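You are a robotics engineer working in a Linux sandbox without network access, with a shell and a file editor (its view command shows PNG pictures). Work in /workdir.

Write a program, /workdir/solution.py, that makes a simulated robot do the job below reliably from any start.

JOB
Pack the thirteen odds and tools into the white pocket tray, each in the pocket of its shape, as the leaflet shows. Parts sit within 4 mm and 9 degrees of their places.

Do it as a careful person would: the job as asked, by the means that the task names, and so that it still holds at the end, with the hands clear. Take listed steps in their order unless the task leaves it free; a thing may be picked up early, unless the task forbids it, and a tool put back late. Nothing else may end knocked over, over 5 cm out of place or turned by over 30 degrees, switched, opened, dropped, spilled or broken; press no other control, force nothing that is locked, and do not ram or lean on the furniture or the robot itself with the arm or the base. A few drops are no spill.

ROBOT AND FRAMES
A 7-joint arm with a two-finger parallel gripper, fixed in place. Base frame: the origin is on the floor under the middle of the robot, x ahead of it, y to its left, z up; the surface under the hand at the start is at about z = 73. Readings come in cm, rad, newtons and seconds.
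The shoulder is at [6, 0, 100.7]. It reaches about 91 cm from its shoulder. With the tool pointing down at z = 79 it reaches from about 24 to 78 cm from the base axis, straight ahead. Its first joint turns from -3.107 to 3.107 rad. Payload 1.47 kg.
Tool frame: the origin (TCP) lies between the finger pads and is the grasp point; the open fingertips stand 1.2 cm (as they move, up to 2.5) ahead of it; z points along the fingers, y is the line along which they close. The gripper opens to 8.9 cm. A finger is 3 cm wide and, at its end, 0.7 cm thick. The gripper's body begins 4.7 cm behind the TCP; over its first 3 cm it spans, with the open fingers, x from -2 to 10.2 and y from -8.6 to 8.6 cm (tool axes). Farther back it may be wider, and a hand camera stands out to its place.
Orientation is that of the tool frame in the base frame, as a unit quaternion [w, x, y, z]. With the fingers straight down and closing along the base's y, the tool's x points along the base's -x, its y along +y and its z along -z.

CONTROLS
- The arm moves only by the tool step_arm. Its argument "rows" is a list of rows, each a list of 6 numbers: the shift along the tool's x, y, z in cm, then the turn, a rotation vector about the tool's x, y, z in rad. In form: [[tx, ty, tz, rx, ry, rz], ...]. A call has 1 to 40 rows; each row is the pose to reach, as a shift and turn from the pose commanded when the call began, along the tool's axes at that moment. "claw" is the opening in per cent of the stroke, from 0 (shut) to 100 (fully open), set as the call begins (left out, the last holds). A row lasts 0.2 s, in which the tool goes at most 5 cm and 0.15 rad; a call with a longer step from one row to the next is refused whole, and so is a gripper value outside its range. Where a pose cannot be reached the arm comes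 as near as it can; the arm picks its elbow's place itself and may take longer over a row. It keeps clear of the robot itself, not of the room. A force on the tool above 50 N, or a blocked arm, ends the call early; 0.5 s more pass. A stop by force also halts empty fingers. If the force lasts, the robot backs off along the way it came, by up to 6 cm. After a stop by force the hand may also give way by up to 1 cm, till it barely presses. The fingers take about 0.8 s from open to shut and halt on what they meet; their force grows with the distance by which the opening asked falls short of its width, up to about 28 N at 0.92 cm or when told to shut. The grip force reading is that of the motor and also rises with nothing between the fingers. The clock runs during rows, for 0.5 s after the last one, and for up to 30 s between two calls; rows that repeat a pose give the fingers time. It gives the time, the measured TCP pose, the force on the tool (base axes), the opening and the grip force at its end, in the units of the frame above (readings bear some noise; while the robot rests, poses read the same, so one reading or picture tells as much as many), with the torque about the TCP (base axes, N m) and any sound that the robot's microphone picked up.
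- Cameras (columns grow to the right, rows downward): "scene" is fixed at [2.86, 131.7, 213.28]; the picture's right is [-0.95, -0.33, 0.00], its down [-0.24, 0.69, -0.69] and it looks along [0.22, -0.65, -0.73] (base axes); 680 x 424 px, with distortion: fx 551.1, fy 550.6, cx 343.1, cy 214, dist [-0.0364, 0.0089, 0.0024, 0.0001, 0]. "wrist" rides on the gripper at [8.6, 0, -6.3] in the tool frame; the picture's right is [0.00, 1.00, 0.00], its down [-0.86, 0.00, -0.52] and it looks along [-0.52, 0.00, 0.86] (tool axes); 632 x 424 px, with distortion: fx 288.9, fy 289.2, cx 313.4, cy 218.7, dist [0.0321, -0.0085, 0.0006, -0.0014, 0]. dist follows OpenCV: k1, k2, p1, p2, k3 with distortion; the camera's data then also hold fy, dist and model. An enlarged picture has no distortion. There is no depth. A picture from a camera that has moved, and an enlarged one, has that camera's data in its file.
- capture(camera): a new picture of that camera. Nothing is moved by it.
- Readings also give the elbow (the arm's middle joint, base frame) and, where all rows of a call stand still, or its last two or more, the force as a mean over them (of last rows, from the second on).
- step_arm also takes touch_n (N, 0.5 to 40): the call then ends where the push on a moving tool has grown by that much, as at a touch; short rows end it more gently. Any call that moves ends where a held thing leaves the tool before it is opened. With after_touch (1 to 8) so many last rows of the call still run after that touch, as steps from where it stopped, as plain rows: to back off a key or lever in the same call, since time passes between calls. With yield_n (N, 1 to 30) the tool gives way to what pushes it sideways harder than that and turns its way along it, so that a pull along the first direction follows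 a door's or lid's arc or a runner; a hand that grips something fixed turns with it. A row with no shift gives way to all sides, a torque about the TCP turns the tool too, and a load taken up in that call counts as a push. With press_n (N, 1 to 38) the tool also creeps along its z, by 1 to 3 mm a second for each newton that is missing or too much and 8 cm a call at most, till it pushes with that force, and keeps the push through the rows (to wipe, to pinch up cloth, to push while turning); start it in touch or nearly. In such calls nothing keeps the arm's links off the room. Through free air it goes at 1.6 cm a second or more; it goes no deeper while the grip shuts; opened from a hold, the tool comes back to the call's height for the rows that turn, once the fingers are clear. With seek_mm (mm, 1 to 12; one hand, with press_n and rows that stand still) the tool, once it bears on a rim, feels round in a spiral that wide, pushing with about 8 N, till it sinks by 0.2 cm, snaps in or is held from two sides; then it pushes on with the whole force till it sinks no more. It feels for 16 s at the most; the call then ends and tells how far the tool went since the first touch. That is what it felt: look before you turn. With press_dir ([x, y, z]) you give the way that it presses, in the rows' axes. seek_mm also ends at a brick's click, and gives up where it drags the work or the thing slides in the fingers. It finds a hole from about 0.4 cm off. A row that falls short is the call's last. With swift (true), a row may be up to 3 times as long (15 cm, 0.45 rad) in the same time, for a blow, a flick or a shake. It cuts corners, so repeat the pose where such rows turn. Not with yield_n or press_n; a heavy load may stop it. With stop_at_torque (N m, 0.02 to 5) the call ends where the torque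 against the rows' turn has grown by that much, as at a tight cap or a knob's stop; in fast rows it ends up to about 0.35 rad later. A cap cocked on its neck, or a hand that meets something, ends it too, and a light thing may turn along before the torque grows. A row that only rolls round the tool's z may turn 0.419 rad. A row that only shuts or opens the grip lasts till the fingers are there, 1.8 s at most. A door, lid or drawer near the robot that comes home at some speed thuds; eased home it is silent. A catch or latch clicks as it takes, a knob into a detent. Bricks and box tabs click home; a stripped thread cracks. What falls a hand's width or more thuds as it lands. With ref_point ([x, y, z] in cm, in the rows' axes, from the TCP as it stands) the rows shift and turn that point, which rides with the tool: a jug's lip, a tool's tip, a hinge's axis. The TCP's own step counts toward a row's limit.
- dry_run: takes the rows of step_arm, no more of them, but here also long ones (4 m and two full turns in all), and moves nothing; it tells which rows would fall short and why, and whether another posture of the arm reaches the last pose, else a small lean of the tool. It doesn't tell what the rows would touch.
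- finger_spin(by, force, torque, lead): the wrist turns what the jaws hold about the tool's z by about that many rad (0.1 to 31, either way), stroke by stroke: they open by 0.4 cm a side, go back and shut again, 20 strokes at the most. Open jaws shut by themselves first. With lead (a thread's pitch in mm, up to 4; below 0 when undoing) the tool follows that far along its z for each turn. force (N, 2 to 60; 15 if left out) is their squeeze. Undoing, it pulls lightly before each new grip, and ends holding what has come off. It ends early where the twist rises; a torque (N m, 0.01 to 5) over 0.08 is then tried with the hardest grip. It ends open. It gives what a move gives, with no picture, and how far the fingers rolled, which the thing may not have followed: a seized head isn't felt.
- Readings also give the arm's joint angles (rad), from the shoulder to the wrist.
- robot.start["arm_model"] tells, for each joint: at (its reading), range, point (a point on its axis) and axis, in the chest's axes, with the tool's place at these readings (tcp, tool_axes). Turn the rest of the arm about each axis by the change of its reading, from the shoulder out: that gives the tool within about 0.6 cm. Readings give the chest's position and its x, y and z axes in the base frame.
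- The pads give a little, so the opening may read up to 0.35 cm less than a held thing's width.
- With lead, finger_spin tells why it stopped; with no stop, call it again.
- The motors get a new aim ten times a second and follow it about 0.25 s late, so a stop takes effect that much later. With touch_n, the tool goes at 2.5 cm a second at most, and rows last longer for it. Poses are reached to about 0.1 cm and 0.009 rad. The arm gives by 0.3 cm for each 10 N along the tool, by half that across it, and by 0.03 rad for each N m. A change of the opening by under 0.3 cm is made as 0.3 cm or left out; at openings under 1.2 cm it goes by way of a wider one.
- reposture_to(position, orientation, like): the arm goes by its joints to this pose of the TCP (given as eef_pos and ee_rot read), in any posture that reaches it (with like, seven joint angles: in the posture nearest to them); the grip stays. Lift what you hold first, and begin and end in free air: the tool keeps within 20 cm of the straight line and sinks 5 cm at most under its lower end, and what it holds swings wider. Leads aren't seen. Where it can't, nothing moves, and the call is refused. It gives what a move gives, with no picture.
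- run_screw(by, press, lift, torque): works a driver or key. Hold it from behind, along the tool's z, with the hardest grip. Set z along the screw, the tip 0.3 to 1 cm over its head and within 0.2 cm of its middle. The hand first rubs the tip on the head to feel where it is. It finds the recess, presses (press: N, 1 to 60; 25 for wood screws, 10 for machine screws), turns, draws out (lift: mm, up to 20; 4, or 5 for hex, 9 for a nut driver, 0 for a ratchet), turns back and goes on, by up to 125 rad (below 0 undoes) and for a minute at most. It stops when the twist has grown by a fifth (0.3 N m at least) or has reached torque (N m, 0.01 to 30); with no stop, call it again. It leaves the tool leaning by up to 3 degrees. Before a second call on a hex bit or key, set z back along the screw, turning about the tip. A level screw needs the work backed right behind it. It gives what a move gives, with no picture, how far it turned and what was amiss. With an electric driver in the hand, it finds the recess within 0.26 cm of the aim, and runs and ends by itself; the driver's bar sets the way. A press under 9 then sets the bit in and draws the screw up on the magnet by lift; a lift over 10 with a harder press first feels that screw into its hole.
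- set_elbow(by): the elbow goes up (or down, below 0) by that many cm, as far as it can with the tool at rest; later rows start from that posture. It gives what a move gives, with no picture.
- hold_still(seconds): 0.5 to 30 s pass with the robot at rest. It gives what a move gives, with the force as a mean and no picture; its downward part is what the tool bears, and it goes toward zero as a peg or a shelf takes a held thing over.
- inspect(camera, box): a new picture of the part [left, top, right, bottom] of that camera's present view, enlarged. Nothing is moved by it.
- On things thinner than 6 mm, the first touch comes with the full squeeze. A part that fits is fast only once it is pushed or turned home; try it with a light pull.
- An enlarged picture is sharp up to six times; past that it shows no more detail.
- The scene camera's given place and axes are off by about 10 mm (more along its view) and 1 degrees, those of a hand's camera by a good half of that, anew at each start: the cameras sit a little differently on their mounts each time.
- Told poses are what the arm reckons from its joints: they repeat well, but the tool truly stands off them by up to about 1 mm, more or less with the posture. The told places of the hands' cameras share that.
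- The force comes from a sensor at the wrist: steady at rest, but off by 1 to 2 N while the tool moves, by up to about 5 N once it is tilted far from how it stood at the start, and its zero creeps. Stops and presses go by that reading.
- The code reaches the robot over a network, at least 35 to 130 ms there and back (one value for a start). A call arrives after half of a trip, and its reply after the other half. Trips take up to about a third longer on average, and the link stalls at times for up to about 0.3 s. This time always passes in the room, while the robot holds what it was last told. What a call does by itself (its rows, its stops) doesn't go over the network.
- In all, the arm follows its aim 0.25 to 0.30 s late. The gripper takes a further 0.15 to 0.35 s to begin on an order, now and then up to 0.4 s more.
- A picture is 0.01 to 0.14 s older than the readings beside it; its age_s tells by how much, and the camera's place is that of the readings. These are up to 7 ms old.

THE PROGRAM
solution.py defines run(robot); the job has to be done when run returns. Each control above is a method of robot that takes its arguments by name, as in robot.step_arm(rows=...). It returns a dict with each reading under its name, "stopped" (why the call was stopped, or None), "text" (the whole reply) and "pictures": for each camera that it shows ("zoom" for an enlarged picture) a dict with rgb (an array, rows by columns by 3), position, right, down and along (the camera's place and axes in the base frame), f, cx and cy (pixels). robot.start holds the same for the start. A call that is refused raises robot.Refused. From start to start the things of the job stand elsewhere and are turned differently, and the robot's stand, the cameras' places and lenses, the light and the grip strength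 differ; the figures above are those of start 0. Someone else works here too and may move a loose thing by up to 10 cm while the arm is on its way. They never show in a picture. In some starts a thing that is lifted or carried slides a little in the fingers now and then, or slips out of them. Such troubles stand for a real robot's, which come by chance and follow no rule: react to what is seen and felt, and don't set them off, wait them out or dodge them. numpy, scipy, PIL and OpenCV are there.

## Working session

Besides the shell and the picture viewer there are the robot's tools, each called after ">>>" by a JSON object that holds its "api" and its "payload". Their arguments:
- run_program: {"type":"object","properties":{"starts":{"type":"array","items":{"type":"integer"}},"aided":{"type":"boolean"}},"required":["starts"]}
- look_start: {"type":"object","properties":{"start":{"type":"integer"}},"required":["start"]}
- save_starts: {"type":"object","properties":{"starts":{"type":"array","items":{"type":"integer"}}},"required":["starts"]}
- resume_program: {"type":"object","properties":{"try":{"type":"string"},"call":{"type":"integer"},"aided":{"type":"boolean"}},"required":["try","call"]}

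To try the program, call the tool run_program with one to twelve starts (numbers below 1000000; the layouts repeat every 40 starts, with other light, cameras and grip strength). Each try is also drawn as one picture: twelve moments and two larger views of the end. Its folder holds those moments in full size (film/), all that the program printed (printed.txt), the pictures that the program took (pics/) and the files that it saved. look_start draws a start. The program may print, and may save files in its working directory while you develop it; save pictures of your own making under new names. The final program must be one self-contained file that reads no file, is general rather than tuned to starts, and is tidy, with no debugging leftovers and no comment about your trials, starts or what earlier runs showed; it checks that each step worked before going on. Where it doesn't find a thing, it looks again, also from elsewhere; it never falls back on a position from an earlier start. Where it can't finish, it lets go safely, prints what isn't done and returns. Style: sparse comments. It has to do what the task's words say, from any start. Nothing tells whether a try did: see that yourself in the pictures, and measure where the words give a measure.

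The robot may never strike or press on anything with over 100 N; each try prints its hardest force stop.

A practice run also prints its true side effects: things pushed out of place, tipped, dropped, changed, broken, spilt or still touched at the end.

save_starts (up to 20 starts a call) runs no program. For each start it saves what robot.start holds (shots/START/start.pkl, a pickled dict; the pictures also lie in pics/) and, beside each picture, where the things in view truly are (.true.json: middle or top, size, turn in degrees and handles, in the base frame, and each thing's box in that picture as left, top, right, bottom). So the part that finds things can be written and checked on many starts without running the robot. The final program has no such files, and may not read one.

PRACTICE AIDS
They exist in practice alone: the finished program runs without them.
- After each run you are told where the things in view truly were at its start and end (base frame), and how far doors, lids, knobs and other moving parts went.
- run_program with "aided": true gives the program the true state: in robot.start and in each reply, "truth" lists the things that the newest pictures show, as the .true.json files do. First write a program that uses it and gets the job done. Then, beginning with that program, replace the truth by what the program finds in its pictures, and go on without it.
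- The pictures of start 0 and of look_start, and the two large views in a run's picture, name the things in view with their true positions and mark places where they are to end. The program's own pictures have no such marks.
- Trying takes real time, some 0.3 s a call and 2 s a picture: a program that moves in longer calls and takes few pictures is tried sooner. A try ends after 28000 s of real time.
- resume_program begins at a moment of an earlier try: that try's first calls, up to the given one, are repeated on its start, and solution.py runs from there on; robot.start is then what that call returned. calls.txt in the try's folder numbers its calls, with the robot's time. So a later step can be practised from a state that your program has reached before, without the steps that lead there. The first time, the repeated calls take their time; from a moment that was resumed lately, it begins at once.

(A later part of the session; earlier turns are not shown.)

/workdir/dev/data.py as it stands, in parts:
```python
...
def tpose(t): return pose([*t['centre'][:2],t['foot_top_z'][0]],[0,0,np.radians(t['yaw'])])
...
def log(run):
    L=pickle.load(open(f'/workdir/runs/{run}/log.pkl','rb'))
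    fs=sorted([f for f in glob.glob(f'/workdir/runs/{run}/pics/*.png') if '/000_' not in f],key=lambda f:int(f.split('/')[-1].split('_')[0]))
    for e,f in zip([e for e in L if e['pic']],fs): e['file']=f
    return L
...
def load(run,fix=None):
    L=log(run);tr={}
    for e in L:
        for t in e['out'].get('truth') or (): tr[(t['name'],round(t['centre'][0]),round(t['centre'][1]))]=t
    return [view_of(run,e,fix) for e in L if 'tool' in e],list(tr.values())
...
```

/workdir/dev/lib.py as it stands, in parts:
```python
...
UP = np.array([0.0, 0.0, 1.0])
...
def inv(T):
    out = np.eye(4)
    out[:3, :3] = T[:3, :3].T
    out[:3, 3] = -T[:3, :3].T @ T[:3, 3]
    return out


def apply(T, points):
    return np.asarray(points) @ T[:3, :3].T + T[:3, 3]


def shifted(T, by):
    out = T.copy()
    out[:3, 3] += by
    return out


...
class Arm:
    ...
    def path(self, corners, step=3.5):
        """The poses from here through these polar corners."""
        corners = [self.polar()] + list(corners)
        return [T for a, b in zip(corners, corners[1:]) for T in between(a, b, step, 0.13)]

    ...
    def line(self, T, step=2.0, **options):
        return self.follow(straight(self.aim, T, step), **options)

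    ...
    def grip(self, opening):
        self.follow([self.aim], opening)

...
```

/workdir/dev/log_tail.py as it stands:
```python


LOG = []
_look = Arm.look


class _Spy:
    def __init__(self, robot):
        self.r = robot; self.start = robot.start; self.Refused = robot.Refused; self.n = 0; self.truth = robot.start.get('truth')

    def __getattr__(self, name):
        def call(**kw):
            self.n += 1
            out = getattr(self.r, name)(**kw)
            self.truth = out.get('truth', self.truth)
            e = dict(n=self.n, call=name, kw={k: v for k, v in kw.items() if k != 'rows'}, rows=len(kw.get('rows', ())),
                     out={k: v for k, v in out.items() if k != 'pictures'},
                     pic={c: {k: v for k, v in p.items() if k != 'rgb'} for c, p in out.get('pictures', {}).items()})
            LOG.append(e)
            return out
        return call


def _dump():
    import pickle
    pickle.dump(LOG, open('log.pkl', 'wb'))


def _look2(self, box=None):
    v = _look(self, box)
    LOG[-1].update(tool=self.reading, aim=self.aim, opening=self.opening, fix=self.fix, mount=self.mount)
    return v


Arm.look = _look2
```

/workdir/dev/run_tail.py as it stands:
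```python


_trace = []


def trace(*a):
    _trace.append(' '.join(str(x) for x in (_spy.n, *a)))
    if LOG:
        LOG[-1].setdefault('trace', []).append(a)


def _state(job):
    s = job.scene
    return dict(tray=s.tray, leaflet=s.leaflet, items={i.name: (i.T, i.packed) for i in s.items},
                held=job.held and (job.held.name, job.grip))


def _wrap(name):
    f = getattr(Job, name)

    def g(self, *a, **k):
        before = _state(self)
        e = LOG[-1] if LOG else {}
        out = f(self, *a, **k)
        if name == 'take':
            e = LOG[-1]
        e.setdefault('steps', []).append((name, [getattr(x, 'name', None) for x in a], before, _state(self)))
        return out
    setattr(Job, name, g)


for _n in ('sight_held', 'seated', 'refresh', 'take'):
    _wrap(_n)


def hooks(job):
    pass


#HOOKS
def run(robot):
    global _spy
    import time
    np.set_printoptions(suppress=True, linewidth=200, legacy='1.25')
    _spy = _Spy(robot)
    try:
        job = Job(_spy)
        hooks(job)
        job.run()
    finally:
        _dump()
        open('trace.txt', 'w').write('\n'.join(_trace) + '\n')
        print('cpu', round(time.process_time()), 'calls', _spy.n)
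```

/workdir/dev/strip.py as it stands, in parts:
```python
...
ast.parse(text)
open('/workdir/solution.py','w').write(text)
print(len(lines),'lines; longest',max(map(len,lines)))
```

```bash
cd /workdir && cat dev/t_roll.py; python dev/t_roll.py 033_start118 032_start65; grep -n -i -A12 "move marker" runs/033_start118/trace.txt | head -60; grep -n -i -A12 "move marker" runs/032_start65/trace.txt | head -40
```

```text
import sys,os; sys.path.insert(0,'/workdir/dev')
from data import *
for pat in sys.argv[1:]:
 for r in sorted(map(os.path.basename,glob.glob(f'/workdir/runs/{pat}*'))):
  L=pickle.load(open(f'/workdir/runs/{r}/log.pkl','rb'))
  for nm in ('screwdriver','marker'):
    seq=[];low=None
    for e in L:
        for t in e.get('trace',()):
            if t[0]=='move': cur=t[1]
            if t[0]=='in hand' and cur==nm: seq.append('G')
            if t[0]=='lowered' and cur==nm: seq.append(f'L({t[4]:.2f},{t[1]:.2f})')
        for t in e['out'].get('truth') or ():
            if nm in t['name'] and e['call']=='capture' and (not seq or seq[-1]!=t['tilt']): seq.append(t['tilt'])
    print(r,nm[:6],*seq)
033_start118 screwd 0 G 0 1 L(0.66,0.01) 0
033_start118 marker 0 G 0 1 L(0.23,0.04) 6
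032_start65 screwd 0 G 0 L(0.55,0.00) 0
032_start65 marker 0 G 0 1 L(0.26,0.00) 10
43:76 move marker True 4.8 (0, 0) [ 0.37 61.57 76.51  0.   -0.    2.4 ] [ 0.   38.62 77.72  0.01  0.    1.59]
44-79 sight marker (0.93, 0.95, 1.0, array([-0.03, -0.01, -0.03]))
45-81 sight marker (0.9, 0.92, 1.0, array([-0.01, -0.04, -0.02]))
46-83 down True [-0.01  0.05 -0.01]
47-84 gripped 1.84 1.9
48-85 in hand 0.91 195 [ 0.   -0.01  0.  ] [-0.001 -0.001  0.003]
49-88 held 0.87
50-88 line up 0.06 0.94
51-90 held 0.87
52-90 line up 0.11 0.91
53-92 lowered 0.04 False to seat 0.23 [0.08 0.06]
54-98 seated marker 0.73 [0.09 0.12 0.11]
55-100 move fuse holder True 4.8 (0, 0) [-1.07 42.93 76.62  0.   -0.   -0.03] [-0.45 38.72 77.65 -0.    0.    0.48]
43:76 move marker True 4.4 (0, 0) [ 0.94 63.89 76.31  0.   -0.    1.32] [ 0.58 44.67 77.57  0.01  0.    1.86]
44-79 sight marker (0.92, 0.94, 1.0, array([ 0.02,  0.05, -0.06]))
45-81 sight marker (0.89, 0.93, 1.0, array([ 0.01,  0.  , -0.01]))
46-83 down True [ 0.03 -0.03 -0.02]
47-84 gripped 1.84 1.9
48-85 in hand 0.89 191 [0.02 0.   0.02] [-0.003 -0.003  0.   ]
49-88 held 0.87
50-88 line up 0.07 0.92
51-90 held 0.88
52-90 line up 0.05 0.9
53-92 lowered 0.0 False to seat 0.26 [-0.01  0.03]
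54-98 seated marker 0.91 [0.12 0.12 0.01]
55-100 move fuse holder True 2.9 (0, 0) [ 0.02 58.44 76.5   0.    0.    1.24] [ 0.21 48.77 77.5   0.   -0.    0.66]
```

```bash
cd /workdir && cat src/b_parts.py src/e_plan.py
```

```text
# ---------------------------------------------------------------- the parts

def block(length, width, z0, z1, bevel=0.0):
    return box(-length / 2, length / 2, -width / 2, width / 2, z0, z1, bevel)


def cut(points, z0, z1):
    return np.column_stack([points[:, :2], np.clip(points[:, 2], z0, z1)])


def drum(radius, z0, z1, chamfer=0.0, at=(0, 0), sides=32):
    top = [(z1 - chamfer, radius), (z1, radius - chamfer)] if chamfer else [(z1, radius)]
    return lathe([(z0, radius)] + top, at, sides)


def ring(radius, z, count, at=(0, 0), turn=0.0):
    a = np.arange(count) * 2 * PI / count + turn
    return np.column_stack([at[0] + radius * np.cos(a), at[1] + radius * np.sin(a), np.full(count, z)])


class Part(Shape):
    """Its frame lies in the middle of its underside, x along its length.

    kind: "rod" lies along x, "drum" stands along z, "block" has flat sides. body: the box that the fingers may take.
    marks: pairs of points that differ in colour, which tell how it is turned; they repeat so many times a turn.
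    inlay: where both ends have the same shape, points on the top's inlay and points beside it.
    """

    def __init__(self, kind, solids, body, depth, marks=None, repeats=0, inlay=None):
        super().__init__(solids)
        self.kind, self.depth, self.marks, self.repeats, self.inlay = kind, depth, marks, repeats, inlay
        self.body = np.array(body, float).reshape(3, 2)
        self.turns = {"drum": 0, "block": 2}[kind] if self.radius < 5 else 1
        self.axis = np.array({"rod": (1, 0, 0), "drum": UP, "block": (0, 0, 0)}[kind], float)
        points, normals, solid = self.skin(900)
        colour = self.colours[solid]
        share = np.sqrt(np.bincount(colour).astype(float) + 1e-9)
        keep = np.arange(len(points)) * 0.618034 % 1 < 260 / (share.sum() * share[colour])
        self.surface = points[keep], normals[keep], colour[keep]

    def resting(self, turn, place):
        """Its pose when turned so and set down on this place."""
        T = pose(turn=turn)
        return shifted(T, place - np.r_[apply(T, self.middle)[:2], apply(T, self.points)[:, 2].min()])

    def tumbles(self):
        """The ways that it can lie after a fall, as turns."""
        sides = ((PI / 2, 0, 0), (-PI / 2, 0, 0), (0, PI / 2, 0), (0, -PI / 2, 0), (PI, 0, 0))
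        return {0: sides[::4], 1: sides[:2] * (self.kind == "block"), 2: sides}[self.turns]

    def leanings(self):
        """The ways that it can lean on something."""
        return tuple(tuple(np.divide(turn, 2)) for turn in self.tumbles() if turn[0] != PI)

    def flipped(self, T):
        return T @ pose(self.middle, (PI, 0, 0)) @ pose(-self.middle)


SCREWDRIVER = Part("rod", [("green", rod([(-7.52, 0.9), (-7.25, 1.2), (-0.3, 1.2), (0.5, 0.7)], 1.2)),
                           ("steel", rod([(0.5, 0.22), (6.5, 0.22), (7.45, 0.08)], 1.2, 12))],
                   (-6.0, -0.4, -1.2, 1.2, 0, 2.4), 1.3)
BRUSH = Part("block", [("red", box(-6.38, 0.2, -0.8, 0.8, 0.3, 1.44, 0.3)),
                       ("red", box(-0.25, 1.1, -1.24, 1.24, 0.18, 1.58, 0.25)),
                       ("steel", box(0.8, 3.44, -1.3, 1.3, 0.14, 1.66, 0.05)),
                       ("black", box(3.44, 6.44, -1.2, 1.2, 0.17, 1.63))],
             (-0.2, 3.0, -1.3, 1.3, 0.1, 1.7), 0.8)
MARKER = Part("rod", [("white", rod([(-5.98, 0.76), (-5.8, 0.95), (2.23, 0.95)], 0.95)),
                      ("blue", rod([(-5.57, 0.965), (-4.58, 0.965)], 0.95)),
                      ("blue", rod([(2.23, 1.0), (5.9, 1.0), (6.03, 0.88)], 0.95))],
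              (-2.5, 2.5, -0.95, 0.95, 0, 1.9), 0.9)
FUSE_HOLDER = Part("block", [("white", block(5.6, 2.4, 0, 2.38, 0.12)), ("brick", block(3.2, 1.2, 2.38, 2.4))],
                   (-2.8, 2.8, -1.2, 1.2, 0, 2.4), 1.2, inlay=(block(2, 0.4, 2.4, 2.4), block(3, 1.8, 2.4, 2.4)))
TIMER = Part("drum", [("orange", lathe([(0, 2.37), (0.22, 2.59), (2.21, 2.59), (2.42, 2.38)])),
                      ("white", drum(2.24, 2.42, 2.44)), ("black", drum(0.78, 2.44, 3.1, 0.08, sides=24))],
             (-2.6, 2.6, -2.6, 2.6, 0, 2.3), 1.1,
             marks=(ring(1.8, 2.44, 12), ring(1.8, 2.44, 60)), repeats=12)
BUZZER = Part("drum", [("black", drum(2.0, 0, 1.92)), ("steel", drum(1.65, 1.92, 2.15))],
              (-2, 2, -2, 2, 0, 1.9), 1.0, inlay=(ring(1.0, 2.15, 12), ring(1.85, 1.92, 12)))
CHARGER = Part("block", [("white", block(4.8, 3.6, 0, 2.8, 0.3)), ("black", block(1.3, 0.6, 2.8, 2.81))],
               (-2.4, 2.4, -1.8, 1.8, 0.2, 2.6), 1.2,
               marks=(box(-0.3, 0.3, 0.1, 0.15, 2.81, 2.81), box(-1.3, 1.3, -0.5, 0.5, 2.8, 2.8)), repeats=1,
               inlay=(block(0.6, 0.2, 2.8, 2.8), block(2.6, 1.6, 2.8, 2.8)))
TRANSFORMER = Part("block", [("iron", block(3.96, 2.96, 0, 3.14)), ("yellow", cut(block(2.56, 2.97, 2, 3.6, 0.38), 3.14, 4))],
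                   (-2, 2, -1.5, 1.5, 0, 3.0), 1.3)
BOTTLE = Part("block", [("wine", block(4.17, 2.17, 0, 5.02, 0.25)), ("gold", drum(0.8, 5.02, 6.8, 0.08, sides=24))],
              (-2.1, 2.1, -1.1, 1.1, 0.2, 4.8), 1.6)
BATTERY = Part("block", [("teal", cut(block(2.58, 1.68, 0, 4.54, 0.16), 0, 3.35)),
                         ("copper", cut(block(2.58, 1.68, 0, 4.54, 0.16), 3.35, 5)),
                         ("steel", drum(0.34, 4.54, 4.8, 0.05, (0.63, 0), 12)),
                         ("steel", drum(0.27, 4.54, 4.8, 0.05, (-0.63, 0), 12))],
               (-1.3, 1.3, -0.85, 0.85, 0.1, 4.4), 1.6,
               marks=(ring(0.3, 4.8, 12, (0.64, 0)), ring(0.55, 4.55, 12, (0.64, 0))), repeats=1)
CAPACITOR = Part("drum", [("navy", drum(1.24, 0, 4.18, 0.11)), ("steel", drum(0.93, 4.18, 4.2))],
                 (-1.25, 1.25, -1.25, 1.25, 0, 4.0), 1.6,
                 marks=(np.vstack([ring(0.06, z, 8, (x, 0)) for x in (-0.5, 0.5) for z in (4.22, 4.3, 4.38)]),
                        np.vstack([ring(r, 4.2, 16) for r in (0.2, 0.5, 0.75)])),
                 repeats=2, inlay=(ring(0.6, 4.2, 12), ring(1.08, 4.18, 12)))
MOTOR = Part("drum", [("black", drum(1.6, 0, 0.7)), ("can", drum(1.6, 0.7, 3.77, 0.14)),
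                      ("can", drum(0.15, 3.77, 4.69, sides=8)), ("gold", drum(0.44, 4.69, 5.25, 0.05, sides=12))],
             (-1.6, 1.6, -1.6, 1.6, 0, 3.6), 1.6)

# The stub aerial is no part of the job, but stands high and is easily knocked over.
AERIAL = Part("drum", [("steel", lathe([(0, 1.15), (1.0, 1.15), (1.6, 0.7)])), ("black", drum(0.6, 1.6, 7, 0.1, sides=20))],
              (0,) * 6, 0)
AERIAL_BULK = Shape([("black", drum(1.3, 0, 7, sides=12))])

# The leaflet's steps: name, part, and its pocket's x, y and turn on the tray.
STEPS = [("screwdriver", SCREWDRIVER, -5.96, -8.2, 0), ("brush", BRUSH, 7, -4, 0), ("marker", MARKER, -7.5, -4, 0),
         ("fuse holder", FUSE_HOLDER, 9.5, -8.2, 0), ("timer", TIMER, -10.8, 1.2, 0), ("buzzer", BUZZER, -3.5, 1.2, 0),
         ("charger", CHARGER, 4, 1.2, 0), ("transformer", TRANSFORMER, 11.2, 1.2, 0), ("bottle", BOTTLE, -11, 7.4, 0),
         ("battery", BATTERY, -5.2, 7.4, PI / 2), ("first capacitor", CAPACITOR, 0, 7.4, 0),
         ("second capacitor", CAPACITOR, 5.2, 7.4, 0), ("motor", MOTOR, 11.2, 7.4, 0)]


# ---------------------------------------------------------------- where things are, and how to take them

TILTS = (0, 0.25, 0.5, 0.78, 1.03, -0.25, -0.54, -0.79)
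SKEWS = ((0, 0), (0, 0.22), (0, -0.22), (0.35, 0), (-0.35, 0), (0.7, 0), (-0.7, 0))
PAD_GAP = 0.2


@functools.lru_cache(None)
def hand_points(opening):
    """Points on the outside of the fingers, and with a margin those of the gripper, its camera and the wrist."""
    tip = tip_depth(opening)
    profile = ((0, 0), (0, 0.7), (1.3, 0), (1.3, 1.05), (2.5, 1.05), (3.6, 1.1), (4.4, 1.9), (5.3, 3.9), (6, 4.9), (7.5, 4.9))
    points = [(x, side * (opening / 2 + out), tip - back)
              for back, out in profile for x in (-1.5, -0.5, 0.5, 1.5) for side in (1, -1)]
    points += itertools.product((-2.7, 2.7), (-4.5, -2.2, 0, 2.2, 4.5), (-4.5, -6.5))
    points += itertools.product((4.5, 6.2, 8, 9.5, 11), (-1.8, 0, 1.8), (-5.2, -9))
    return np.vstack([points] + [ring(5.2, z, 14) for z in (-9, -11.5, -14, -17, -20, -23)])


def strain(tool):
    """The reach that is left at this pose, how far the last joint is turned, and where the joint before it can be."""
    flange = tool[:3, 3] - 24.7 * tool[:3, 2]
    back = SHOULDER - flange
    local = back @ tool[:3, :3]
    span = np.hypot(np.hypot(*local[:2]) - 7.6, local[2])
    elbow = (0.55 * back + UP * np.sqrt(max(0, 32.4 ** 2 - span ** 2 / 4))) @ tool[:3, :3]
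    return 64.9 - span, abs(heading(-elbow)), flange + np.outer((7.6, -7.6), tool[:3, :2] @ unit(elbow[:2]))


def posture_cost(tool):
    spare, twist, _ = strain(tool)
    spare = min(spare, strain(shifted(tool, 8 * UP))[0])
    camera = np.hypot(*(apply(tool, (10, 0, -7)) - SHOULDER)[:2])
    if spare < 0.6 or twist > 2.9:
        return np.inf
    return 0.5 * max(0, 4 - spare) + 3 * max(0, twist - 2.4) + 0.4 * max(0, 18 - camera)


def closing_axes(part, up, tight):
    """Nearly level directions in the part's frame across which it can be gripped, each with its width."""
    size = np.r_[(part.body[:, 1] - part.body[:, 0])[:2], part.high[2] - part.low[2]]
    if part.kind == "block":
        axes = [(np.eye(3)[k], size[k]) for k in range(part.turns == 1, 3) if abs(up[k]) < 0.45]
    elif part.kind == "drum" and abs(up[2]) > 0.9:
        axes = [(axis, size[1]) for axis in ring(1, 0, 24)[:12:1 + tight]]
    else:
        side = unit(np.cross(part.axis, up))
        axes = [(apply(pose(turn=lean * part.axis), side), size[1]) for lean in (0, 0.22, -0.22)[:1 + 2 * part.turns]]
        axes += [(UP, size[2])] * bool(tight and abs(up[2]) < 0.45)
    return [(sign * axis, width) for axis, width in axes for sign in (1, -1)]


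def seat_fingers(part, axes, width, floors, aside):
    """Where the fingers cover most of the part while their tips stay above both floors.

    axes: the tool's, in the part's frame. floors: up direction, least height, and the cost of going lower.
    aside: how far off the middle they have to be. Returns the tool's pose in the part's frame and what the hold costs.
    """
    middle, size = part.body.mean(1), part.body[:, 1] - part.body[:, 0]
    by_ends = abs(axes[2, 1]) > 0.7
    middle[2] = part.middle[2] if by_ends else middle[2]
    size = size * (np.abs(axes[:, 1]) < 0.5 if part.kind == "block" or by_ends else part.axis)
    face = ((np.arange(60)[:, None] + 0.5) * (0.819173, 0.671044, 0.549700) % 1 - 0.5) * size @ axes[:, ::2]
    tips = np.dstack(np.meshgrid(aside or np.arange(-2, 2.1, 0.25), np.arange(-2.5, 2.5, 0.08))).reshape(-1, 2)
    cover = (np.clip((1.5 - np.abs(face[:, 0] - tips[:, :1])) / 0.3, 0, 1)
             * np.clip((tips[:, 1:] - face[:, 1]) / 0.4, 0, 1) * (tips[:, 1:] - face[:, 1] < 3.3))
    share = cover.mean(1)
    off_centre = np.linalg.norm(cover @ face, axis=1) / (cover.sum(1) + 1e-9)
    cost = np.where(share > 0.13, 1 - np.sqrt(share), np.inf) + 0.1 * off_centre + 0.03 * np.abs(tips[:, 0])
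    places = middle + tips @ axes[:, ::2].T
    for up, least, price in floors:
        lowest = places @ up - 1.5 * abs(axes[:, 0] @ up) - (width / 2 + 0.7) * abs(axes[:, 1] @ up)
        cost += price * np.maximum(0, least - lowest)
    best = cost.argmin()
    return frame(*axes.T, places[best] - axes[:, 2] * tip_depth(width)), 4 * cost[best]


class Item:
    """One part of the job. T is its pose, None while it is lost; once it is known for sure, its outline will do."""

    def __init__(self, name, part, x, y, turn):
        self.name, self.part = name, part
        self.seat = pose((x, y, TRAY_TOP - part.depth), (0, 0, turn))
        self.T = self.last = None
        self.packed = self.marks_read = self.sure = False
        self.ends_read = True
        self.roll = self.times_rolled = 0
        self.false_leads, self.failed_picks = [], []

    def put(self, T, sure):
        if self.T is None or np.linalg.norm((T - self.T)[:3, 3]) > 1:
            self.marks_read = False
        self.T = self.last = settle(self.part, T)
        self.sure = sure

    def doubt(self):
        """Forgets what only a close look can tell, as after a fall."""
        self.packed = self.marks_read = self.sure = False
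        self.ends_read = self.part.inlay is None

    def seats(self):
        count = self.part.repeats if self.marks_read else self.part.turns or 24
        return [self.seat @ pose(turn=(0, 0, 2 * PI * k / count)) for k in range(count)]


class Move:
    """A way to take a part and set it down. hand: the tool in the part's frame; target: in the tray's if home.

    skew: how far the hand comes in turned and leaning against the part's sides, where it can't come in square.
    """

    def __init__(self, hand, width, skew, target=None, home=False):
        self.hand, self.width, self.skew, self.target, self.home = hand, width, skew, target, home
        self.span = width / np.cos(skew[0]) + 3 * abs(np.tan(skew[0])) + 1.5 * abs(skew[1])
        self.opening = self.span + 1.0

    def swung(self, T, share=1.0):
        """The part's pose once the closing fingers have turned it into line with them."""
        tool = T @ self.hand
        pivot = apply(tool, (0, 0, tip_depth(self.width)))
        turn = self.skew[0] * UP + self.skew[1] * np.cross(tool[:3, 1], UP)
        return pose(pivot + 0.6 * abs(self.skew[1]) * UP, turn * share) @ shifted(T, -pivot)

    def pick(self, T):
        return self.swung(T) @ self.hand


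class Scene:
    def __init__(self):
        self.items = [Item(*step) for step in STEPS]
        self.tray = self.leaflet = self.aerial = None
        self.clutter = self.room = np.zeros(PLAN.shape[:2], np.uint8)

    @property
    def table(self):
        return self.tray[2, 3]

    def move_tray(self, T):
        for item in self.items:
            if item.packed:
                item.T = T @ inv(self.tray) @ item.T
        self.tray = T

    def load(self):
        return [(item.part, inv(self.tray) @ item.T) for item in self.items if item.packed]

    def target(self, move):
        return self.tray @ move.target if move.home else move.target

    def seat(self, item):
        return min((self.tray @ seat for seat in item.seats()), key=lambda T: angle_between(T, item.T))

    def is_home(self, item):
        part, T, seat = item.part, item.T, self.seat(item)
        off = apply(T, part.middle) - apply(seat, part.middle)
        lift = off[2] + np.abs(T[2, :2]) @ part.high[:2]
        return np.hypot(*off[:2]) < 0.35 and lift < 0.65 * part.depth and angle_between(T, seat) < 0.2

    def map_table(self, views):
        """Notes the room among the parts, and what else lies about on the table."""
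        self.clutter, self.room = find_clutter(views, self.tray), np.zeros(PLAN.shape[:2], np.uint8)
        outlines = [footprint(shape, T) for shape, T in self.things() if isinstance(shape, Part)]
        outlines.append(footprint(TRAY_BULK, self.tray))
        cv2.fillConvexPoly(self.room, cv2.convexHull(np.vstack(outlines)), 1)
        for outline in outlines:
            cv2.fillConvexPoly(self.clutter, outline, 0)
            cv2.polylines(self.clutter, [outline], True, 0, 11)
        self.clutter = cv2.dilate(self.clutter, np.ones((5, 5), np.uint8))

    def things(self, but=None):
        things = [(item.part, item.T) for item in self.items if item is not but]
        things += [(LEAFLET, self.leaflet), (AERIAL_BULK, self.aerial)]
        return [(shape, T) for shape, T in things if T is not None]

    def over_tray(self, point, margin=0.0):
        return (np.abs(apply(inv(self.tray), point)[:2]) < np.array([15, 10.5]) + margin).all()

    def near_tray(self, item):
        """Whether the part may be resting on the tray."""
        return TRAY_BULK.distance(apply(inv(self.tray) @ item.T, item.part.points) * (1, 1, 0)).min() < 0.1

    def clearance(self, points, but=None, table=True):
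        """The least distance, up to 3, from these points to anything; they may come near the table and the tray's top."""
        local = apply(inv(self.tray), points)
        over, beside = local[:, 2] - TRAY_TOP, (np.abs(local[:, :2]) - TRAY_BULK.high[:2]).max(1)
        least = min(3.0, local[:, 2].min() + 0.8 if table else 3.0, np.maximum(beside, over + 0.8 * (over > 0.03)).min())
        for shape, T in self.things(but):
            local = apply(inv(T), points)
            local = local[((local > shape.low - 3) & (local < shape.high + 3)).all(1)]
            if len(local):
                least = min(least, shape.distance(local).min() - 0.5 * (not isinstance(shape, Part)))
        return least

    def headroom(self, tool, width, home):
        """How far above this pose the tool must stay for the fingertips to keep off the tray or the table."""
        tips = apply(tool, hand_points(round(width, 1)))[:, 2].min()
        return max(-0.1, self.table + TRAY_TOP * home + 0.1 - tips)

    def room_cost(self, tool, opening, but=None):
        wrist = np.vstack([ring(5, -3, 8), -6 * UP])
        points = np.vstack([apply(tool, hand_points(round(opening, 1))), *(wrist + joint for joint in strain(tool)[2])])
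        gap = self.clearance(points, but)
        return np.inf if gap < 0.2 else 3 * max(0, 0.9 - gap) + 1.5 * self.cluttered(points)

    def cluttered(self, points):
        column, row = plan_cell(points[points[:, 2] < self.table + 7.7]).T
        return self.clutter[row, column].any()

    def free_spots(self, item):
        """Places near the arm where the part can be set down on the bare table."""
        radius = np.linalg.norm(PLAN - SHOULDER[:2], axis=2)
        taken = np.uint8((self.clutter > 0) | (self.room == 0))
        for shape, T in self.things(item) + [(TRAY_BULK, self.tray)]:
            cv2.fillConvexPoly(taken, footprint(shape, T), 1)
        free = cv2.distanceTransform(1 - taken, cv2.DIST_L2, 5) / 2
        worth = (np.minimum(free, item.part.radius + 6) - 0.03 * np.linalg.norm(PLAN - item.T[:2, 3], axis=2)
                 - 0.4 * np.maximum(0, np.abs(radius - 47) - 12) - 99 * (free < 3.5))
        spots = []
        for _ in range(5):
            spots.append(PLAN[np.unravel_index(worth.argmax(), worth.shape)])
            worth[np.linalg.norm(PLAN - spots[-1], axis=2) < 7] = -999
        return [np.r_[spot, self.table] for spot in spots]

    def moves_home(self, item, present):
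        seats = [(0.0, self.tray @ seat) for seat in item.seats() if item.T[2, 2] > 0.7 and not item.roll]
        return self.moves(item, item.T, seats, True, present)

    def moves_aside(self, item, present):
        """Moves to the table that leave the part better placed: upright, or else a step nearer to that."""
        part, up = item.part, item.T[2, :3]
        spots = list(enumerate(self.free_spots(item)))
        ahead = heading((self.tray @ item.seat)[:3, 0])
        standing, headlong = ([(0.4 * k + 0.6 * abs(yaw), part.resting(turn_of(pose(turn=(0, 0, ahead + yaw)) @ T), spot))
                               for k, spot in spots for yaw in np.arange(-5, 7) * PI / 6]
                              for T in (np.eye(4), pose(turn=(PI, 0, 0))))
        sides = [unit(up * (1, 1, 0))] if part.kind == "drum" and abs(up[2]) < 0.9 else ring(1, 0, 4)
        lying = [(0.4 * k, part.resting(turn_of(pose(turn=UP * (heading(spot - SHOULDER) + yaw))
                                                @ inv(frame(-UP, np.cross(UP, side), side, 0))), spot))
                 for k, spot in spots for yaw in (-1.57, -1.05, 1.05, 1.57) for side in sides
                 if up[2] < 0.7 and part.turns != 1]
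        useful = {}
        for tight in (False, True):
            yield from self.moves(item, item.T, standing[::1 + 2 * tight], False, present, tight)
            for move in self.moves(item, item.T, lying, False, present, tight):
                if id(move.target) not in useful:
                    useful[id(move.target)] = any(self.moves(item, move.target, standing, False, present))
                if useful[id(move.target)]:
                    yield move
        if up[2] < -0.7:
            yield from self.moves(item, item.T, headlong[::3], False, present, True)

    def moves(self, item, T, targets, home, present, tight=False):
        """Ways to bring the part from the pose T to one of the targets, given as (cost, pose); cheapest first.

        tight: also by poorer holds, which keep the fingers off what is near the part.
        """
        part, up, middle = item.part, T[2, :3], apply(T, item.part.middle)
        floors = [self.table] * (not self.over_tray(middle)) + [self.table + TRAY_TOP] * int(self.over_tray(middle, 4))
        floors += [floors[-1] + 0.8, floors[-1] + 1.6] * tight
        skews = [(turn, lean) for turn, lean in SKEWS if (not turn or part.turns == 1) and (not lean or part.kind == "block")]
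        drop_price = 50 if not home else 1.5 if part is MARKER else 0.8  # the marker rolls if it falls far
        options, holds = [], {}
        for (axis, width), tilt, floor, aside in itertools.product(closing_axes(part, up, tight), TILTS, floors,
                                                                   (0, 0.9, -0.9, 1.8, -1.8)[:1 + 4 * tight]):
            down = unit(axis * (axis @ up) - up)
            z = down * np.cos(tilt) + np.cross(axis, down) * np.sin(tilt)
            axes = np.column_stack([np.cross(axis, z), axis, z])
            for extra, target in targets:
                end_up = target[2, :3]
                end_tilt, end_lean = np.arctan2(axes[:, 0] @ end_up, -z @ end_up), abs(axis @ end_up)
                if end_lean > (0.3 if part.kind == "rod" and not home else 0.05) or not -0.85 < end_tilt < 1.1:
                    continue
                key = (floor, aside, *axes.round(3).ravel(), *end_up.round(3))
                if key not in holds:
                    end_floor = self.table + TRAY_TOP * home + PAD_GAP - target[2, 3]
                    hand, cost = seat_fingers(part, axes, width, [(up, floor + 0.3 - T[2, 3], 50),
                                                                  (end_up, end_floor, drop_price)], aside)
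                    holds[key] = hand, [(cost + np.abs(skew) @ (6, 24) + posture_cost(pick) + 0.2 * angle_between(present, pick)
                                         + 3 * sum(alike(pick, failed) for failed in item.failed_picks), skew)
                                        for skew in skews for pick in [Move(hand, width, skew).pick(T)]]
                hand, picks = holds[key]
                if min(picks)[0] < 30:
                    place = target @ hand
                    cost = (extra + posture_cost(place) + 0.1 * width + 0.1 * angle_between(T @ hand, place) + 16 * end_lean
                            + sum(abs(t) * (2.5 if t < 0 else 1.5) for t in (tilt, end_tilt)))
                    options += [(cost + more, Move(hand, width, skew, target, home)) for more, skew in picks
                                if cost + more < 30]
        options.sort(key=lambda option: option[0])
        ready, picks = [], {}
        for cost, move in options + [(np.inf, None)]:
            while ready and ready[0][0] <= cost:
                yield ready.pop(0)[1]
            if move is None:
                return
            key = id(move.hand), move.skew
            if key not in picks:
                picks[key] = self.pick_cost(item, T, move)
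            more, move.opening = picks[key]
            if more < np.inf:
                more += self.place_cost(item, move.target @ move.hand, move, 0.35)
            if more < np.inf and (home or self.clearance(apply(move.target, part.surface[0]), item) > 0.7):
                move.cost = cost + more
                move.target = inv(self.tray) @ move.target if home else move.target
                ready = sorted(ready + [(cost + more, move)], key=lambda option: option[0])

    def place_cost(self, item, tool, move, least):
        """What letting go at this pose costs; by then the part has to be at least so deep in its pocket."""
        raised = self.headroom(tool, move.width, move.home)
        if move.home and item.part.depth - raised < least:
            return np.inf
        return self.room_cost(shifted(tool, raised * UP), move.width + 1.0, item)

    def pick_cost(self, item, T, move):
        """What closing in on the part costs, and how wide to open for it."""
        if any(move.skew) and min(self.clearance(apply(move.swung(T, share), item.part.surface[0]), item)
                                  for share in (0.5, 1)) < 0.4:
            return np.inf, STROKE
        plays = np.array([0.7] if move.skew[1] else [2.4, 1.6, 1.0])
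        return min((self.room_cost(move.pick(T), opening, None if T is item.T else item) + 0.4 * k, opening)
                   for k, opening in enumerate(np.minimum(move.span + plays, STROKE)))

    def drags(self, item, present, tipping):
        """Ways to draw the part into the open by its top, or to tip it by its edge: the tool's pose and the stroke."""
        points = apply(item.T, item.part.surface[0])
        height = points[:, 2].max()
        top, sides = points[points[:, 2] > height - 0.3], points[points[:, 2] > points[:, 2].min() + 0.6]
        top = np.r_[top[np.linalg.norm(top - top.mean(0), axis=1).argmin(), :2], height + tip_depth(0)]
        ways, leads, turns = ring(3.5, 0, 16), (0, 0.5), np.arange(4) * PI / 2
        if tipping:
            across = unit(np.cross(UP, item.T[:3, 0]))
            top += across * ((apply(item.T, item.part.middle) - top) @ across)
            ways = [2.1 * side * across for side in (1, -1) if side * item.roll >= 0 or item.roll > 1]
            ways = [way for way in ways if self.clearance(sides + way, item, False) > 0.3]
            leads, turns = [0.9 if not item.roll else 0.65 if item.roll > 1 else 0.4], turns[1::2]
        options = []
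        for way in ways:
            gain = sum(self.clearance(sides + share * way, item, False) for share in (0.3, 0.6, 1))
            gain += 2 * self.room[tuple(plan_cell(top + 2 * way)[::-1])]
            for turn, lead, tilt in itertools.product(turns, leads, (0, 0.4)):
                outward = np.cross(unit((top - SHOULDER) * (1, 1, 0)), UP)
                tool = pose(top + lead * unit(way), tilt * outward) @ pose(turn=(0, 0, heading(way) + turn)) @ pose(turn=(PI, 0, 0))
                cost = sum(posture_cost(T) + self.room_cost(T, 0, item) for T in (tool, shifted(tool, way)))
                if cost < np.inf:
                    options.append((cost - gain + abs(np.sin(turn)) + 8 * tilt + 0.2 * angle_between(present, tool), tool, way))
        return [option[1:] for option in sorted(options, key=lambda option: option[0])]
```

```bash
cd /workdir && python dev/t_roll.py 02 03 2>/dev/null | grep marker | cut -c1-120
```

```text
020_start28 marker 0
021_start28 marker 0
022_start28 marker 0
023_start19 marker 0 G 0 8 G 7 4 G 3 L(0.19,0.05) 7 12
023_start28 marker 0 G 0 27 G 27 L(0.10,-0.01) 23 30 29 30 43 44
023_start31 marker 0 G 0 60 G 60 L(0.07,-0.03) 60 58 60
023_start36 marker 0
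024_start19 marker 0 G 0 L(0.14,0.03) 0
024_start20 marker 0 G 0 L(-0.10,0.08) 0 G 0 L(0.17,-0.01) 0
024_start29 marker 0 G 0 L(0.23,0.02) 0
024_start30 marker 0 G 0 1 L(0.20,0.05) 0 1
024_start33 marker 0 G 0 1 0 L(0.23,0.00) 0
024_start39 marker 0 G 1 L(0.20,0.04) 0
026_start44 marker 0 G 0 94 G 92 91 L(-0.10,0.11) 90 G 90 L(0.25,0.02) 90
```

```bash
cd /workdir && python dev/t_roll.py 032 033 2>&1 | cut -c1-120; ls runs | tr '\n' ' '
```

```text
032_start62 screwd 0 G 0 1 L(0.38,-0.03) 0
032_start62 marker 0 G 0 1 L(0.23,-0.05) 0
032_start64 screwd 0 G 0 1 L(0.50,-0.02) 0
032_start64 marker 0 G 0 1 L(-0.03,0.01) 0
032_start65 screwd 0 G 0 L(0.55,0.00) 0
032_start65 marker 0 G 0 1 L(0.26,0.00) 10
Traceback (most recent call last):
  File "/workdir/dev/t_roll.py", line 5, in <module>
    L=pickle.load(open(f'/workdir/runs/{r}/log.pkl','rb'))
                  ~~~~^^^^^^^^^^^^^^^^^^^^^^^^^^^^^^^^^^^
FileNotFoundError: [Errno 2] No such file or directory: '/workdir/runs/032_start67/log.pkl'
002_start1 004_start0 005_start0 006_start0 007_start4 008_start0 008_start1 008_start16 008_start2 008_start23 008_start30 008_start33 008_start36 008_start39 008_start6 008_start7 008_start8 009_start0 009_start1 009_start15 009_start16 009_start19 009_start2 009_start21 009_start29 009_start32 009_start5 009_start6 009_start7 010_start0 011_start0 011_start1 011_start7 012_start0 013_start15 013_start2 013_start5 013_start6 014_start0 014_start16 014_start17 014_start21 014_start23 014_start26 014_start7 015_start0 016_start17 016_start21 016_start3 017_start17 017_start21 017_start9 018_start16 018_start2 019_start16 019_start2 019_start28 020_start28 021_start28 022_start28 023_start19 023_start28 023_start31 023_start36 024_start19 024_start20 024_start29 024_start30 024_start33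 024_start39 026_start44 027_start88 027_start90 027_start91 027_start92 027_start93 027_start98 028_start91 029_start91 030_start91 031_start91 032_start62 032_start64 032_start65 032_start67 032_start72 032_start74 032_start75 032_start77 033_start100 033_start102 033_start103 033_start107 033_start115 033_start117 033_start118 033_start121 
```

```bash
cd /workdir && python dev/t_roll.py 032_start72 032_start74 033 2>&1 | cut -c1-120; python - <<'E'
import sys; sys.path.insert(0,'/workdir/dev')
from data import *
np.set_printoptions(suppress=True,precision=2,linewidth=200)
for r in ('032_start65','033_start118','033_start115','033_start117','032_start62'):
    L=pickle.load(open(f'/workdir/runs/{r}/log.pkl','rb'))
    cur=None
    for e in L:
        for t in e.get('trace',()):
            if t[0]=='move': cur=t[1]
        if cur=='marker' and e['call'] in('capture',):
            th=e['out'].get('truth') or ()
            tr=[t for t in th if 'tray' in t['name']]
            m=[t for t in th if 'marker' in t['name']]
            if tr and m:
                T=tpose(tr[0]); print(r,e['n'],apply(inv(T),np.array(m[0]['centre'])),m[0]['tilt'],m[0]['yaw']-tr[0]['yaw'], round(e['opening'],2))
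print(m[0])
E
```

```text
032_start72 screwd 0 G 0 1 L(0.65,0.00) 0
032_start72 marker 0 G 0 1 L(0.18,0.03) 0
032_start74 screwd 0 G 0 1 L(0.39,0.08) 0
032_start74 marker 0 G 0 1 L(0.12,0.05) 0
033_start100 screwd 0 G 0 1 L(0.57,0.00) 0
033_start100 marker 0 3 G 2 L(0.14,0.03) 0
033_start102 screwd 0 G 0 1 L(0.49,0.03) 1
033_start102 marker 0 G 0 L(0.17,-0.05) 0 1
033_start103 screwd 0 G 0 1 L(0.54,-0.03) 0
033_start103 marker 0 G 0 1 L(0.18,-0.02) 0
033_start107 screwd 0 G 0 2 L(0.30,0.01) 0
033_start107 marker 0 G 0 1 L(0.19,-0.01) 0
033_start115 screwd 0 G 0 L(0.55,0.04) 0
033_start115 marker 0 G 0 L(0.20,0.05) 0
033_start117 screwd 0 G 0 1 L(0.85,0.03) 0
033_start117 marker 0 G 0 L(0.15,-0.04) 0
033_start118 screwd 0 G 0 1 L(0.66,0.01) 0
033_start118 marker 0 G 0 1 L(0.23,0.04) 6
033_start121 screwd 0 G 0 1 L(0.54,0.00) 0
033_start121 marker 0 G 0 1 L(0.12,-0.01) 0
032_start65 79 [-24.91  17.09   1.  ] 0 -10.0 4.28
032_start65 81 [-24.91  17.09   1.  ] 0 -10.0 4.28
032_start65 85 [-24.91  17.09   1.  ] 0 -10.0 1.84
032_start65 88 [-7.44 -3.89  5.1 ] 0 0.0 1.84
032_start65 90 [-7.45 -4.03  3.6 ] 1 0.0 1.84
032_start65 95 [-7.5  -3.82  2.3 ] 10 0.0 2.92
032_start65 98 [-7.5  -3.82  2.3 ] 10 0.0 2.92
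033_start118 79 [-29.14  15.21   1.  ] 0 68.0 4.28
033_start118 81 [-29.14  15.21   1.  ] 0 68.0 4.28
033_start118 85 [-29.24  15.31   1.  ] 0 68.0 1.84
033_start118 88 [-7.57 -3.97  5.2 ] 1 0.0 1.84
033_start118 90 [-7.37 -4.07  3.8 ] 1 0.0 1.84
033_start118 95 [-7.57 -3.87  2.3 ] 6 0.0 2.92
033_start118 98 [-7.57 -3.87  2.3 ] 6 0.0 2.92
033_start115 79 [-35.22   1.2    1.  ] 0 197.0 4.29
033_start115 81 [-35.22   1.2    1.  ] 0 197.0 4.29
033_start115 85 [-35.32   1.21   1.  ] 0 197.0 1.85
033_start115 88 [-7.37 -4.23  5.2 ] 0 0.0 1.85
033_start115 90 [-7.35 -4.03  3.7 ] 0 1.0 1.85
033_start115 95 [-7.56 -4.11  2.3 ] 0 1.0 2.92
033_start115 98 [-7.56 -4.11  2.3 ] 0 1.0 2.92
033_start117 79 [-25.47   7.73   1.  ] 0 119.0 4.29
033_start117 81 [-25.47   7.73   1.  ] 0 119.0 4.29
033_start117 85 [-25.4    7.66   1.  ] 0 118.0 1.83
033_start117 88 [-7.37 -3.86  5.2 ] 0 0.0 1.83
033_start117 90 [-7.37 -4.    3.7 ] 0 0.0 1.83
033_start117 95 [-7.37 -4.    2.3 ] 0 1.0 2.91
033_start117 98 [-7.37 -4.    2.3 ] 0 1.0 2.91
032_start62 93 [-23.2   3.2   1. ] 0 -67.0 4.29
032_start62 95 [-23.2   3.2   1. ] 0 -67.0 4.29
032_start62 99 [-23.3   3.1   1. ] 0 -67.0 1.85
032_start62 102 [-7.4 -3.9  5.2] 0 0.0 1.85
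032_start62 104 [-7.3 -3.9  3.7] 1 0.0 1.85
032_start62 109 [-7.5 -4.   2.3] 0 -1.0 2.92
032_start62 112 [-7.5 -4.   2.3] 0 -1.0 2.92
{'name': 'blue marker', 'centre': [40.7, -3.0, 75.3], 'size': [12.0, 1.9, 1.9], 'yaw': -91.0, 'tilt': 0, 'foot_top_z': [74.3, 76.3]}
```

```bash
cd /workdir && cat dev/x_resume.py; echo ------; cat dev/x_drop.py; sed -n 85,99p runs/032_start65/calls.txt | cut -c1-200
```

```text
def hooks(job):
    assign = job.assign

    def first(leads, items, *a):
        job.assign = assign
        for item in job.scene.items[:PACKED]:
            item.T = item.last = job.scene.tray @ item.seat
            item.packed = True
        assign(leads, items, *a)
    job.assign = first
    survey = job.survey

    def then():
        ok = survey()
        job.scene.items[PACKED].doubt()
        job.scene.items[PACKED].T = None
        return ok
    job.survey = then
    job.inspect = lambda: None
    pack = job.pack
    job.pack = lambda item: pack(item) if item is job.scene.items[PACKED] else setattr(item, 'packed', True)


PACKED = 6
------


def hooks(job):
    rng = np.random.default_rng(int(abs(job.arm.joints[0]) * 1e4) + SEED)
    done, deliver = set(), job.deliver

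    def dropping(item, move):
        arm, scene = job.arm, job.scene
        if not move.home or item.name in done or (ONLY and item.name not in ONLY):
            return deliver(item, move)
        done.add(item.name)
        goal = job.above(scene.target(move) @ inv(job.grip), move.width, scene.table + TRAY_TOP + 2)
        poses = arm.path(job.route(goal, arm.opening))
        way = np.array([np.linalg.norm((T - arm.aim)[:2, 3]) for T in poses])
        u = rng.uniform()
        if u < EARLY:
            n = rng.integers(1, max(2, (way < 4).sum() + 1))
        elif u < 0.85:
            n = min((way < rng.uniform(5, 20)).sum(), len(poses) - 1)
        else:
            n = int(len(poses) * rng.uniform(0.6, 0.95))
        arm.follow(poses[:max(n - 1, 1)], settle=0)
        if arm.stopped:
            return False
        arm.follow((poses[max(n - 1, 1):] + poses[-1:] * 3)[:3], move.width + 1.0, settle=0)
        arm.slipped_at = arm.tool
        trace('DROP', item.name, apply(arm.tool @ job.grip, item.part.middle).round(1))
        return False
    job.deliver = dropping


SEED, ONLY, EARLY = 0, (), 0.35
85 132.3 s capture
86 132.7 s dry_run
87 136.7 s step_arm
88 136.9 s capture
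89 139.0 s step_arm
90 139.4 s capture
91 140.7 s step_arm
92 143.5 s step_arm
93 145.3 s step_arm
94 147.6 s step_arm
95 147.9 s capture
96 148.2 s dry_run
97 150.4 s step_arm
98 150.6 s capture
99 151.9 s set_elbow
```

```bash
cd /workdir && cat > dev/x_release.py <<'E'


def hooks(job):
    arm, scene = job.arm, job.scene
    rng = np.random.default_rng(int(abs(job.arm.joints[0]) * 1e4))
    item = scene.items[2]
    job.inspect = lambda: None
    pack, deliver = job.pack, job.deliver
    job.pack = lambda it: pack(it) if it is item else setattr(it, 'packed', it.T is None or True)
    ends = []

    def tilt():
        job.robot.capture(camera='wrist')
        return [t for t in _spy.truth if 'marker' in t['name']][0]['tilt']

    def again(it, move):
        ok = deliver(it, move)
        if not ok or ends:
            return ok
        end = arm.aim
        ends.append(end)
        out = {0: [], 1: []}
        for k in range(36):
            style = k % 2
            before = tilt()
            if style:
                arm.grip(arm.opening + 0.3)
            mid = arm.opening
            arm.grip(move.width + 1.0)
            out[style].append((tilt() - before, round(mid, 2)))
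            arm.line(end, settle=0)
            arm.grip(0)
            off = np.r_[rng.normal(0, 0.06, 2), 0]
            arm.line(shifted(end, off + 0.9 * UP), step=0.4)
            arm.line(shifted(end, off + 0.23 * UP), step=0.14, settle=2)
            if arm.opening < 1.5:
                break
        for s in out:
            print(s, [d for d, _ in out[s]], out[s][0][1])
        return ok
    job.deliver = again
E
python - <<'E'
t=open('/workdir/dev/run_tail.py').read() if False else None
lib=open('/workdir/dev/lib.py').read(); a=open('/workdir/dev/log_tail.py').read(); b=open('/workdir/dev/run_tail.py').read()
s=lib+a+b
open('/workdir/solution.py','w').write(s.replace('#HOOKS',open('/workdir/dev/x_release.py').read()+'\n\n'))
E
python -c "import ast;ast.parse(open('/workdir/solution.py').read())"
```

```text
(no output)
```

>>> {"api": "run_program", "payload": {"starts": [65,118], "aided": true}}

```text
start 65: the program ran to its end; ended at 397 s after 320 calls; force stops 0; side effects: none; picture: runs/034_start65/film.png
truly, at the start (base frame, cm): white pocket tray middle [51.8, 22.5, 74.1], turned -40.0 degrees; green screwdriver middle [33.5, 43.9, 74.2], turned 47.0 degrees; short red brush middle [64.9, -12.4, 73.9], turned 113.0 degrees; blue marker middle [43.7, 51.6, 74.0], turned -50.0 degrees; porcelain fuse holder middle [64.4, 1.2, 74.2], turned 162.0 degrees; orange timer middle [75.0, 10.4, 74.5], turned 21.0 degrees; round black buzzer middle [83.1, 20.0, 74.0], turned -152.0 degrees; white phone charger middle [21.2, 33.6, 74.4], turned -82.0 degrees; yellow transformer middle [38.9, 10.0, 74.8], turned 16.0 degrees; dark red scent bottle middle [11.0, 36.5, 76.4], turned 132.0 degrees; teal block battery middle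 [30.8, 20.6, 75.4], turned -156.0 degrees; tall blue capacitor middle [55.3, 40.6, 75.1], turned -123.0 degrees; tall blue capacitor middle [73.9, -1.1, 75.1], turned 102.0 degrees; round silver motor middle [29.3, 32.0, 75.6], turned -36.0 degrees; leaflet middle [72.0, 45.8, 86.3], turned -40.0 degrees
truly, at the end (base frame, cm): white pocket tray middle [51.4, 22.8, 74.1], turned -41.0 degrees; green screwdriver middle [33.5, 43.9, 74.2], turned 47.0 degrees; short red brush middle [64.9, -12.4, 73.9], turned 113.0 degrees; blue marker middle [43.1, 24.5, 75.3], turned -40.0 degrees; porcelain fuse holder middle [64.4, 1.2, 74.2], turned 162.0 degrees; orange timer middle [75.0, 10.4, 74.5], turned 21.0 degrees; round black buzzer middle [83.1, 20.0, 74.0], turned -152.0 degrees; white phone charger middle [21.2, 33.6, 74.4], turned -82.0 degrees; yellow transformer middle [38.9, 10.0, 74.8], turned 16.0 degrees; dark red scent bottle middle [11.0, 36.5, 76.4], turned 132.0 degrees; teal block battery middle [30.8, 20.6, 75.4], turned -156.0 degrees; tall blue capacitor middle [55.3, 40.6, 75.1], turned -123.0 degrees; tall blue capacitor middle [73.9, -1.1, 75.1], turned 102.0 degrees; round silver motor middle [29.3, 32.0, 75.6], turned -36.0 degrees; leaflet middle [72.0, 45.8, 86.3], turned -40.0 degrees; stub aerial middle [10.3, 48.4, 76.5], turned -45.0 degrees
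0 [-1, 7, 8, -17, 13, 1, 0, -18, 0, 3, 1, -9, 1, 1, -2, -4, 4, 7] 1.84
1 [0, 3, 5, 3, 19, 0, 12, -21, 1, 25, -7, -3, -2, 2, 0, -3, 0, 0] 2.11
cpu 29 calls 320

start 118: the program ran to its end; ended at 397 s after 320 calls; force stops 0; side effects: none; picture: runs/034_start118/film.png
truly, at the start (base frame, cm): white pocket tray middle [48.5, -7.4, 74.1], turned -89.0 degrees; green screwdriver middle [63.6, 31.2, 74.2], turned 7.0 degrees; short red brush middle [40.6, -29.9, 73.9], turned 163.0 degrees; blue marker middle [63.2, 22.0, 74.0], turned -21.0 degrees; porcelain fuse holder middle [26.5, -37.6, 74.2], turned 27.0 degrees; orange timer middle [59.5, -29.1, 74.5], turned 60.0 degrees; round black buzzer middle [42.9, -40.9, 74.0], turned 37.0 degrees; white phone charger middle [29.0, 27.6, 74.4], turned 38.0 degrees; yellow transformer middle [25.0, -24.1, 74.8], turned -111.0 degrees; dark red scent bottle middle [34.7, 18.5, 76.4], turned -34.0 degrees; teal block battery middle [41.0, 13.5, 75.4], turned -35.0 degrees; tall blue capacitor middle [45.9, 13.4, 75.1], turned 150.0 degrees; tall blue capacitor middle [33.4, -7.8, 75.1], turned 124.0 degrees; round silver motor middle [29.4, -0.8, 75.6], turned -17.0 degrees; leaflet middle [77.7, -7.6, 86.3], turned -96.0 degrees
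truly, at the end (base frame, cm): white pocket tray middle [48.5, -7.3, 74.1], turned -89.0 degrees; green screwdriver middle [63.6, 31.2, 74.2], turned 7.0 degrees; short red brush middle [40.6, -29.9, 73.9], turned 163.0 degrees; blue marker middle [44.2, 0.2, 75.3], turned -89.0 degrees; porcelain fuse holder middle [26.5, -37.6, 74.2], turned 27.0 degrees; orange timer middle [59.5, -29.1, 74.5], turned 60.0 degrees; white phone charger middle [29.0, 27.6, 74.4], turned 38.0 degrees; yellow transformer middle [25.0, -24.1, 74.8], turned -111.0 degrees; dark red scent bottle middle [34.7, 18.5, 76.4], turned -34.0 degrees; teal block battery middle [41.0, 13.5, 75.4], turned -35.0 degrees; tall blue capacitor middle [45.9, 13.4, 75.1], turned 150.0 degrees; tall blue capacitor middle [33.4, -7.8, 75.1], turned 124.0 degrees; round silver motor middle [29.4, -0.8, 75.6], turned -17.0 degrees; leaflet middle [77.7, -7.6, 86.3], turned -96.0 degrees
0 [-1, 13, -20, -1, -9, 0, 29, 25, 10, 1, 19, 19, 0, -6, -18, 16, 2, -8] 1.84
1 [5, -7, 0, 17, 18, -25, -22, 3, 4, -16, -17, -3, 0, 20, 20, 20, -1, -1] 2.12
cpu 29 calls 320
```

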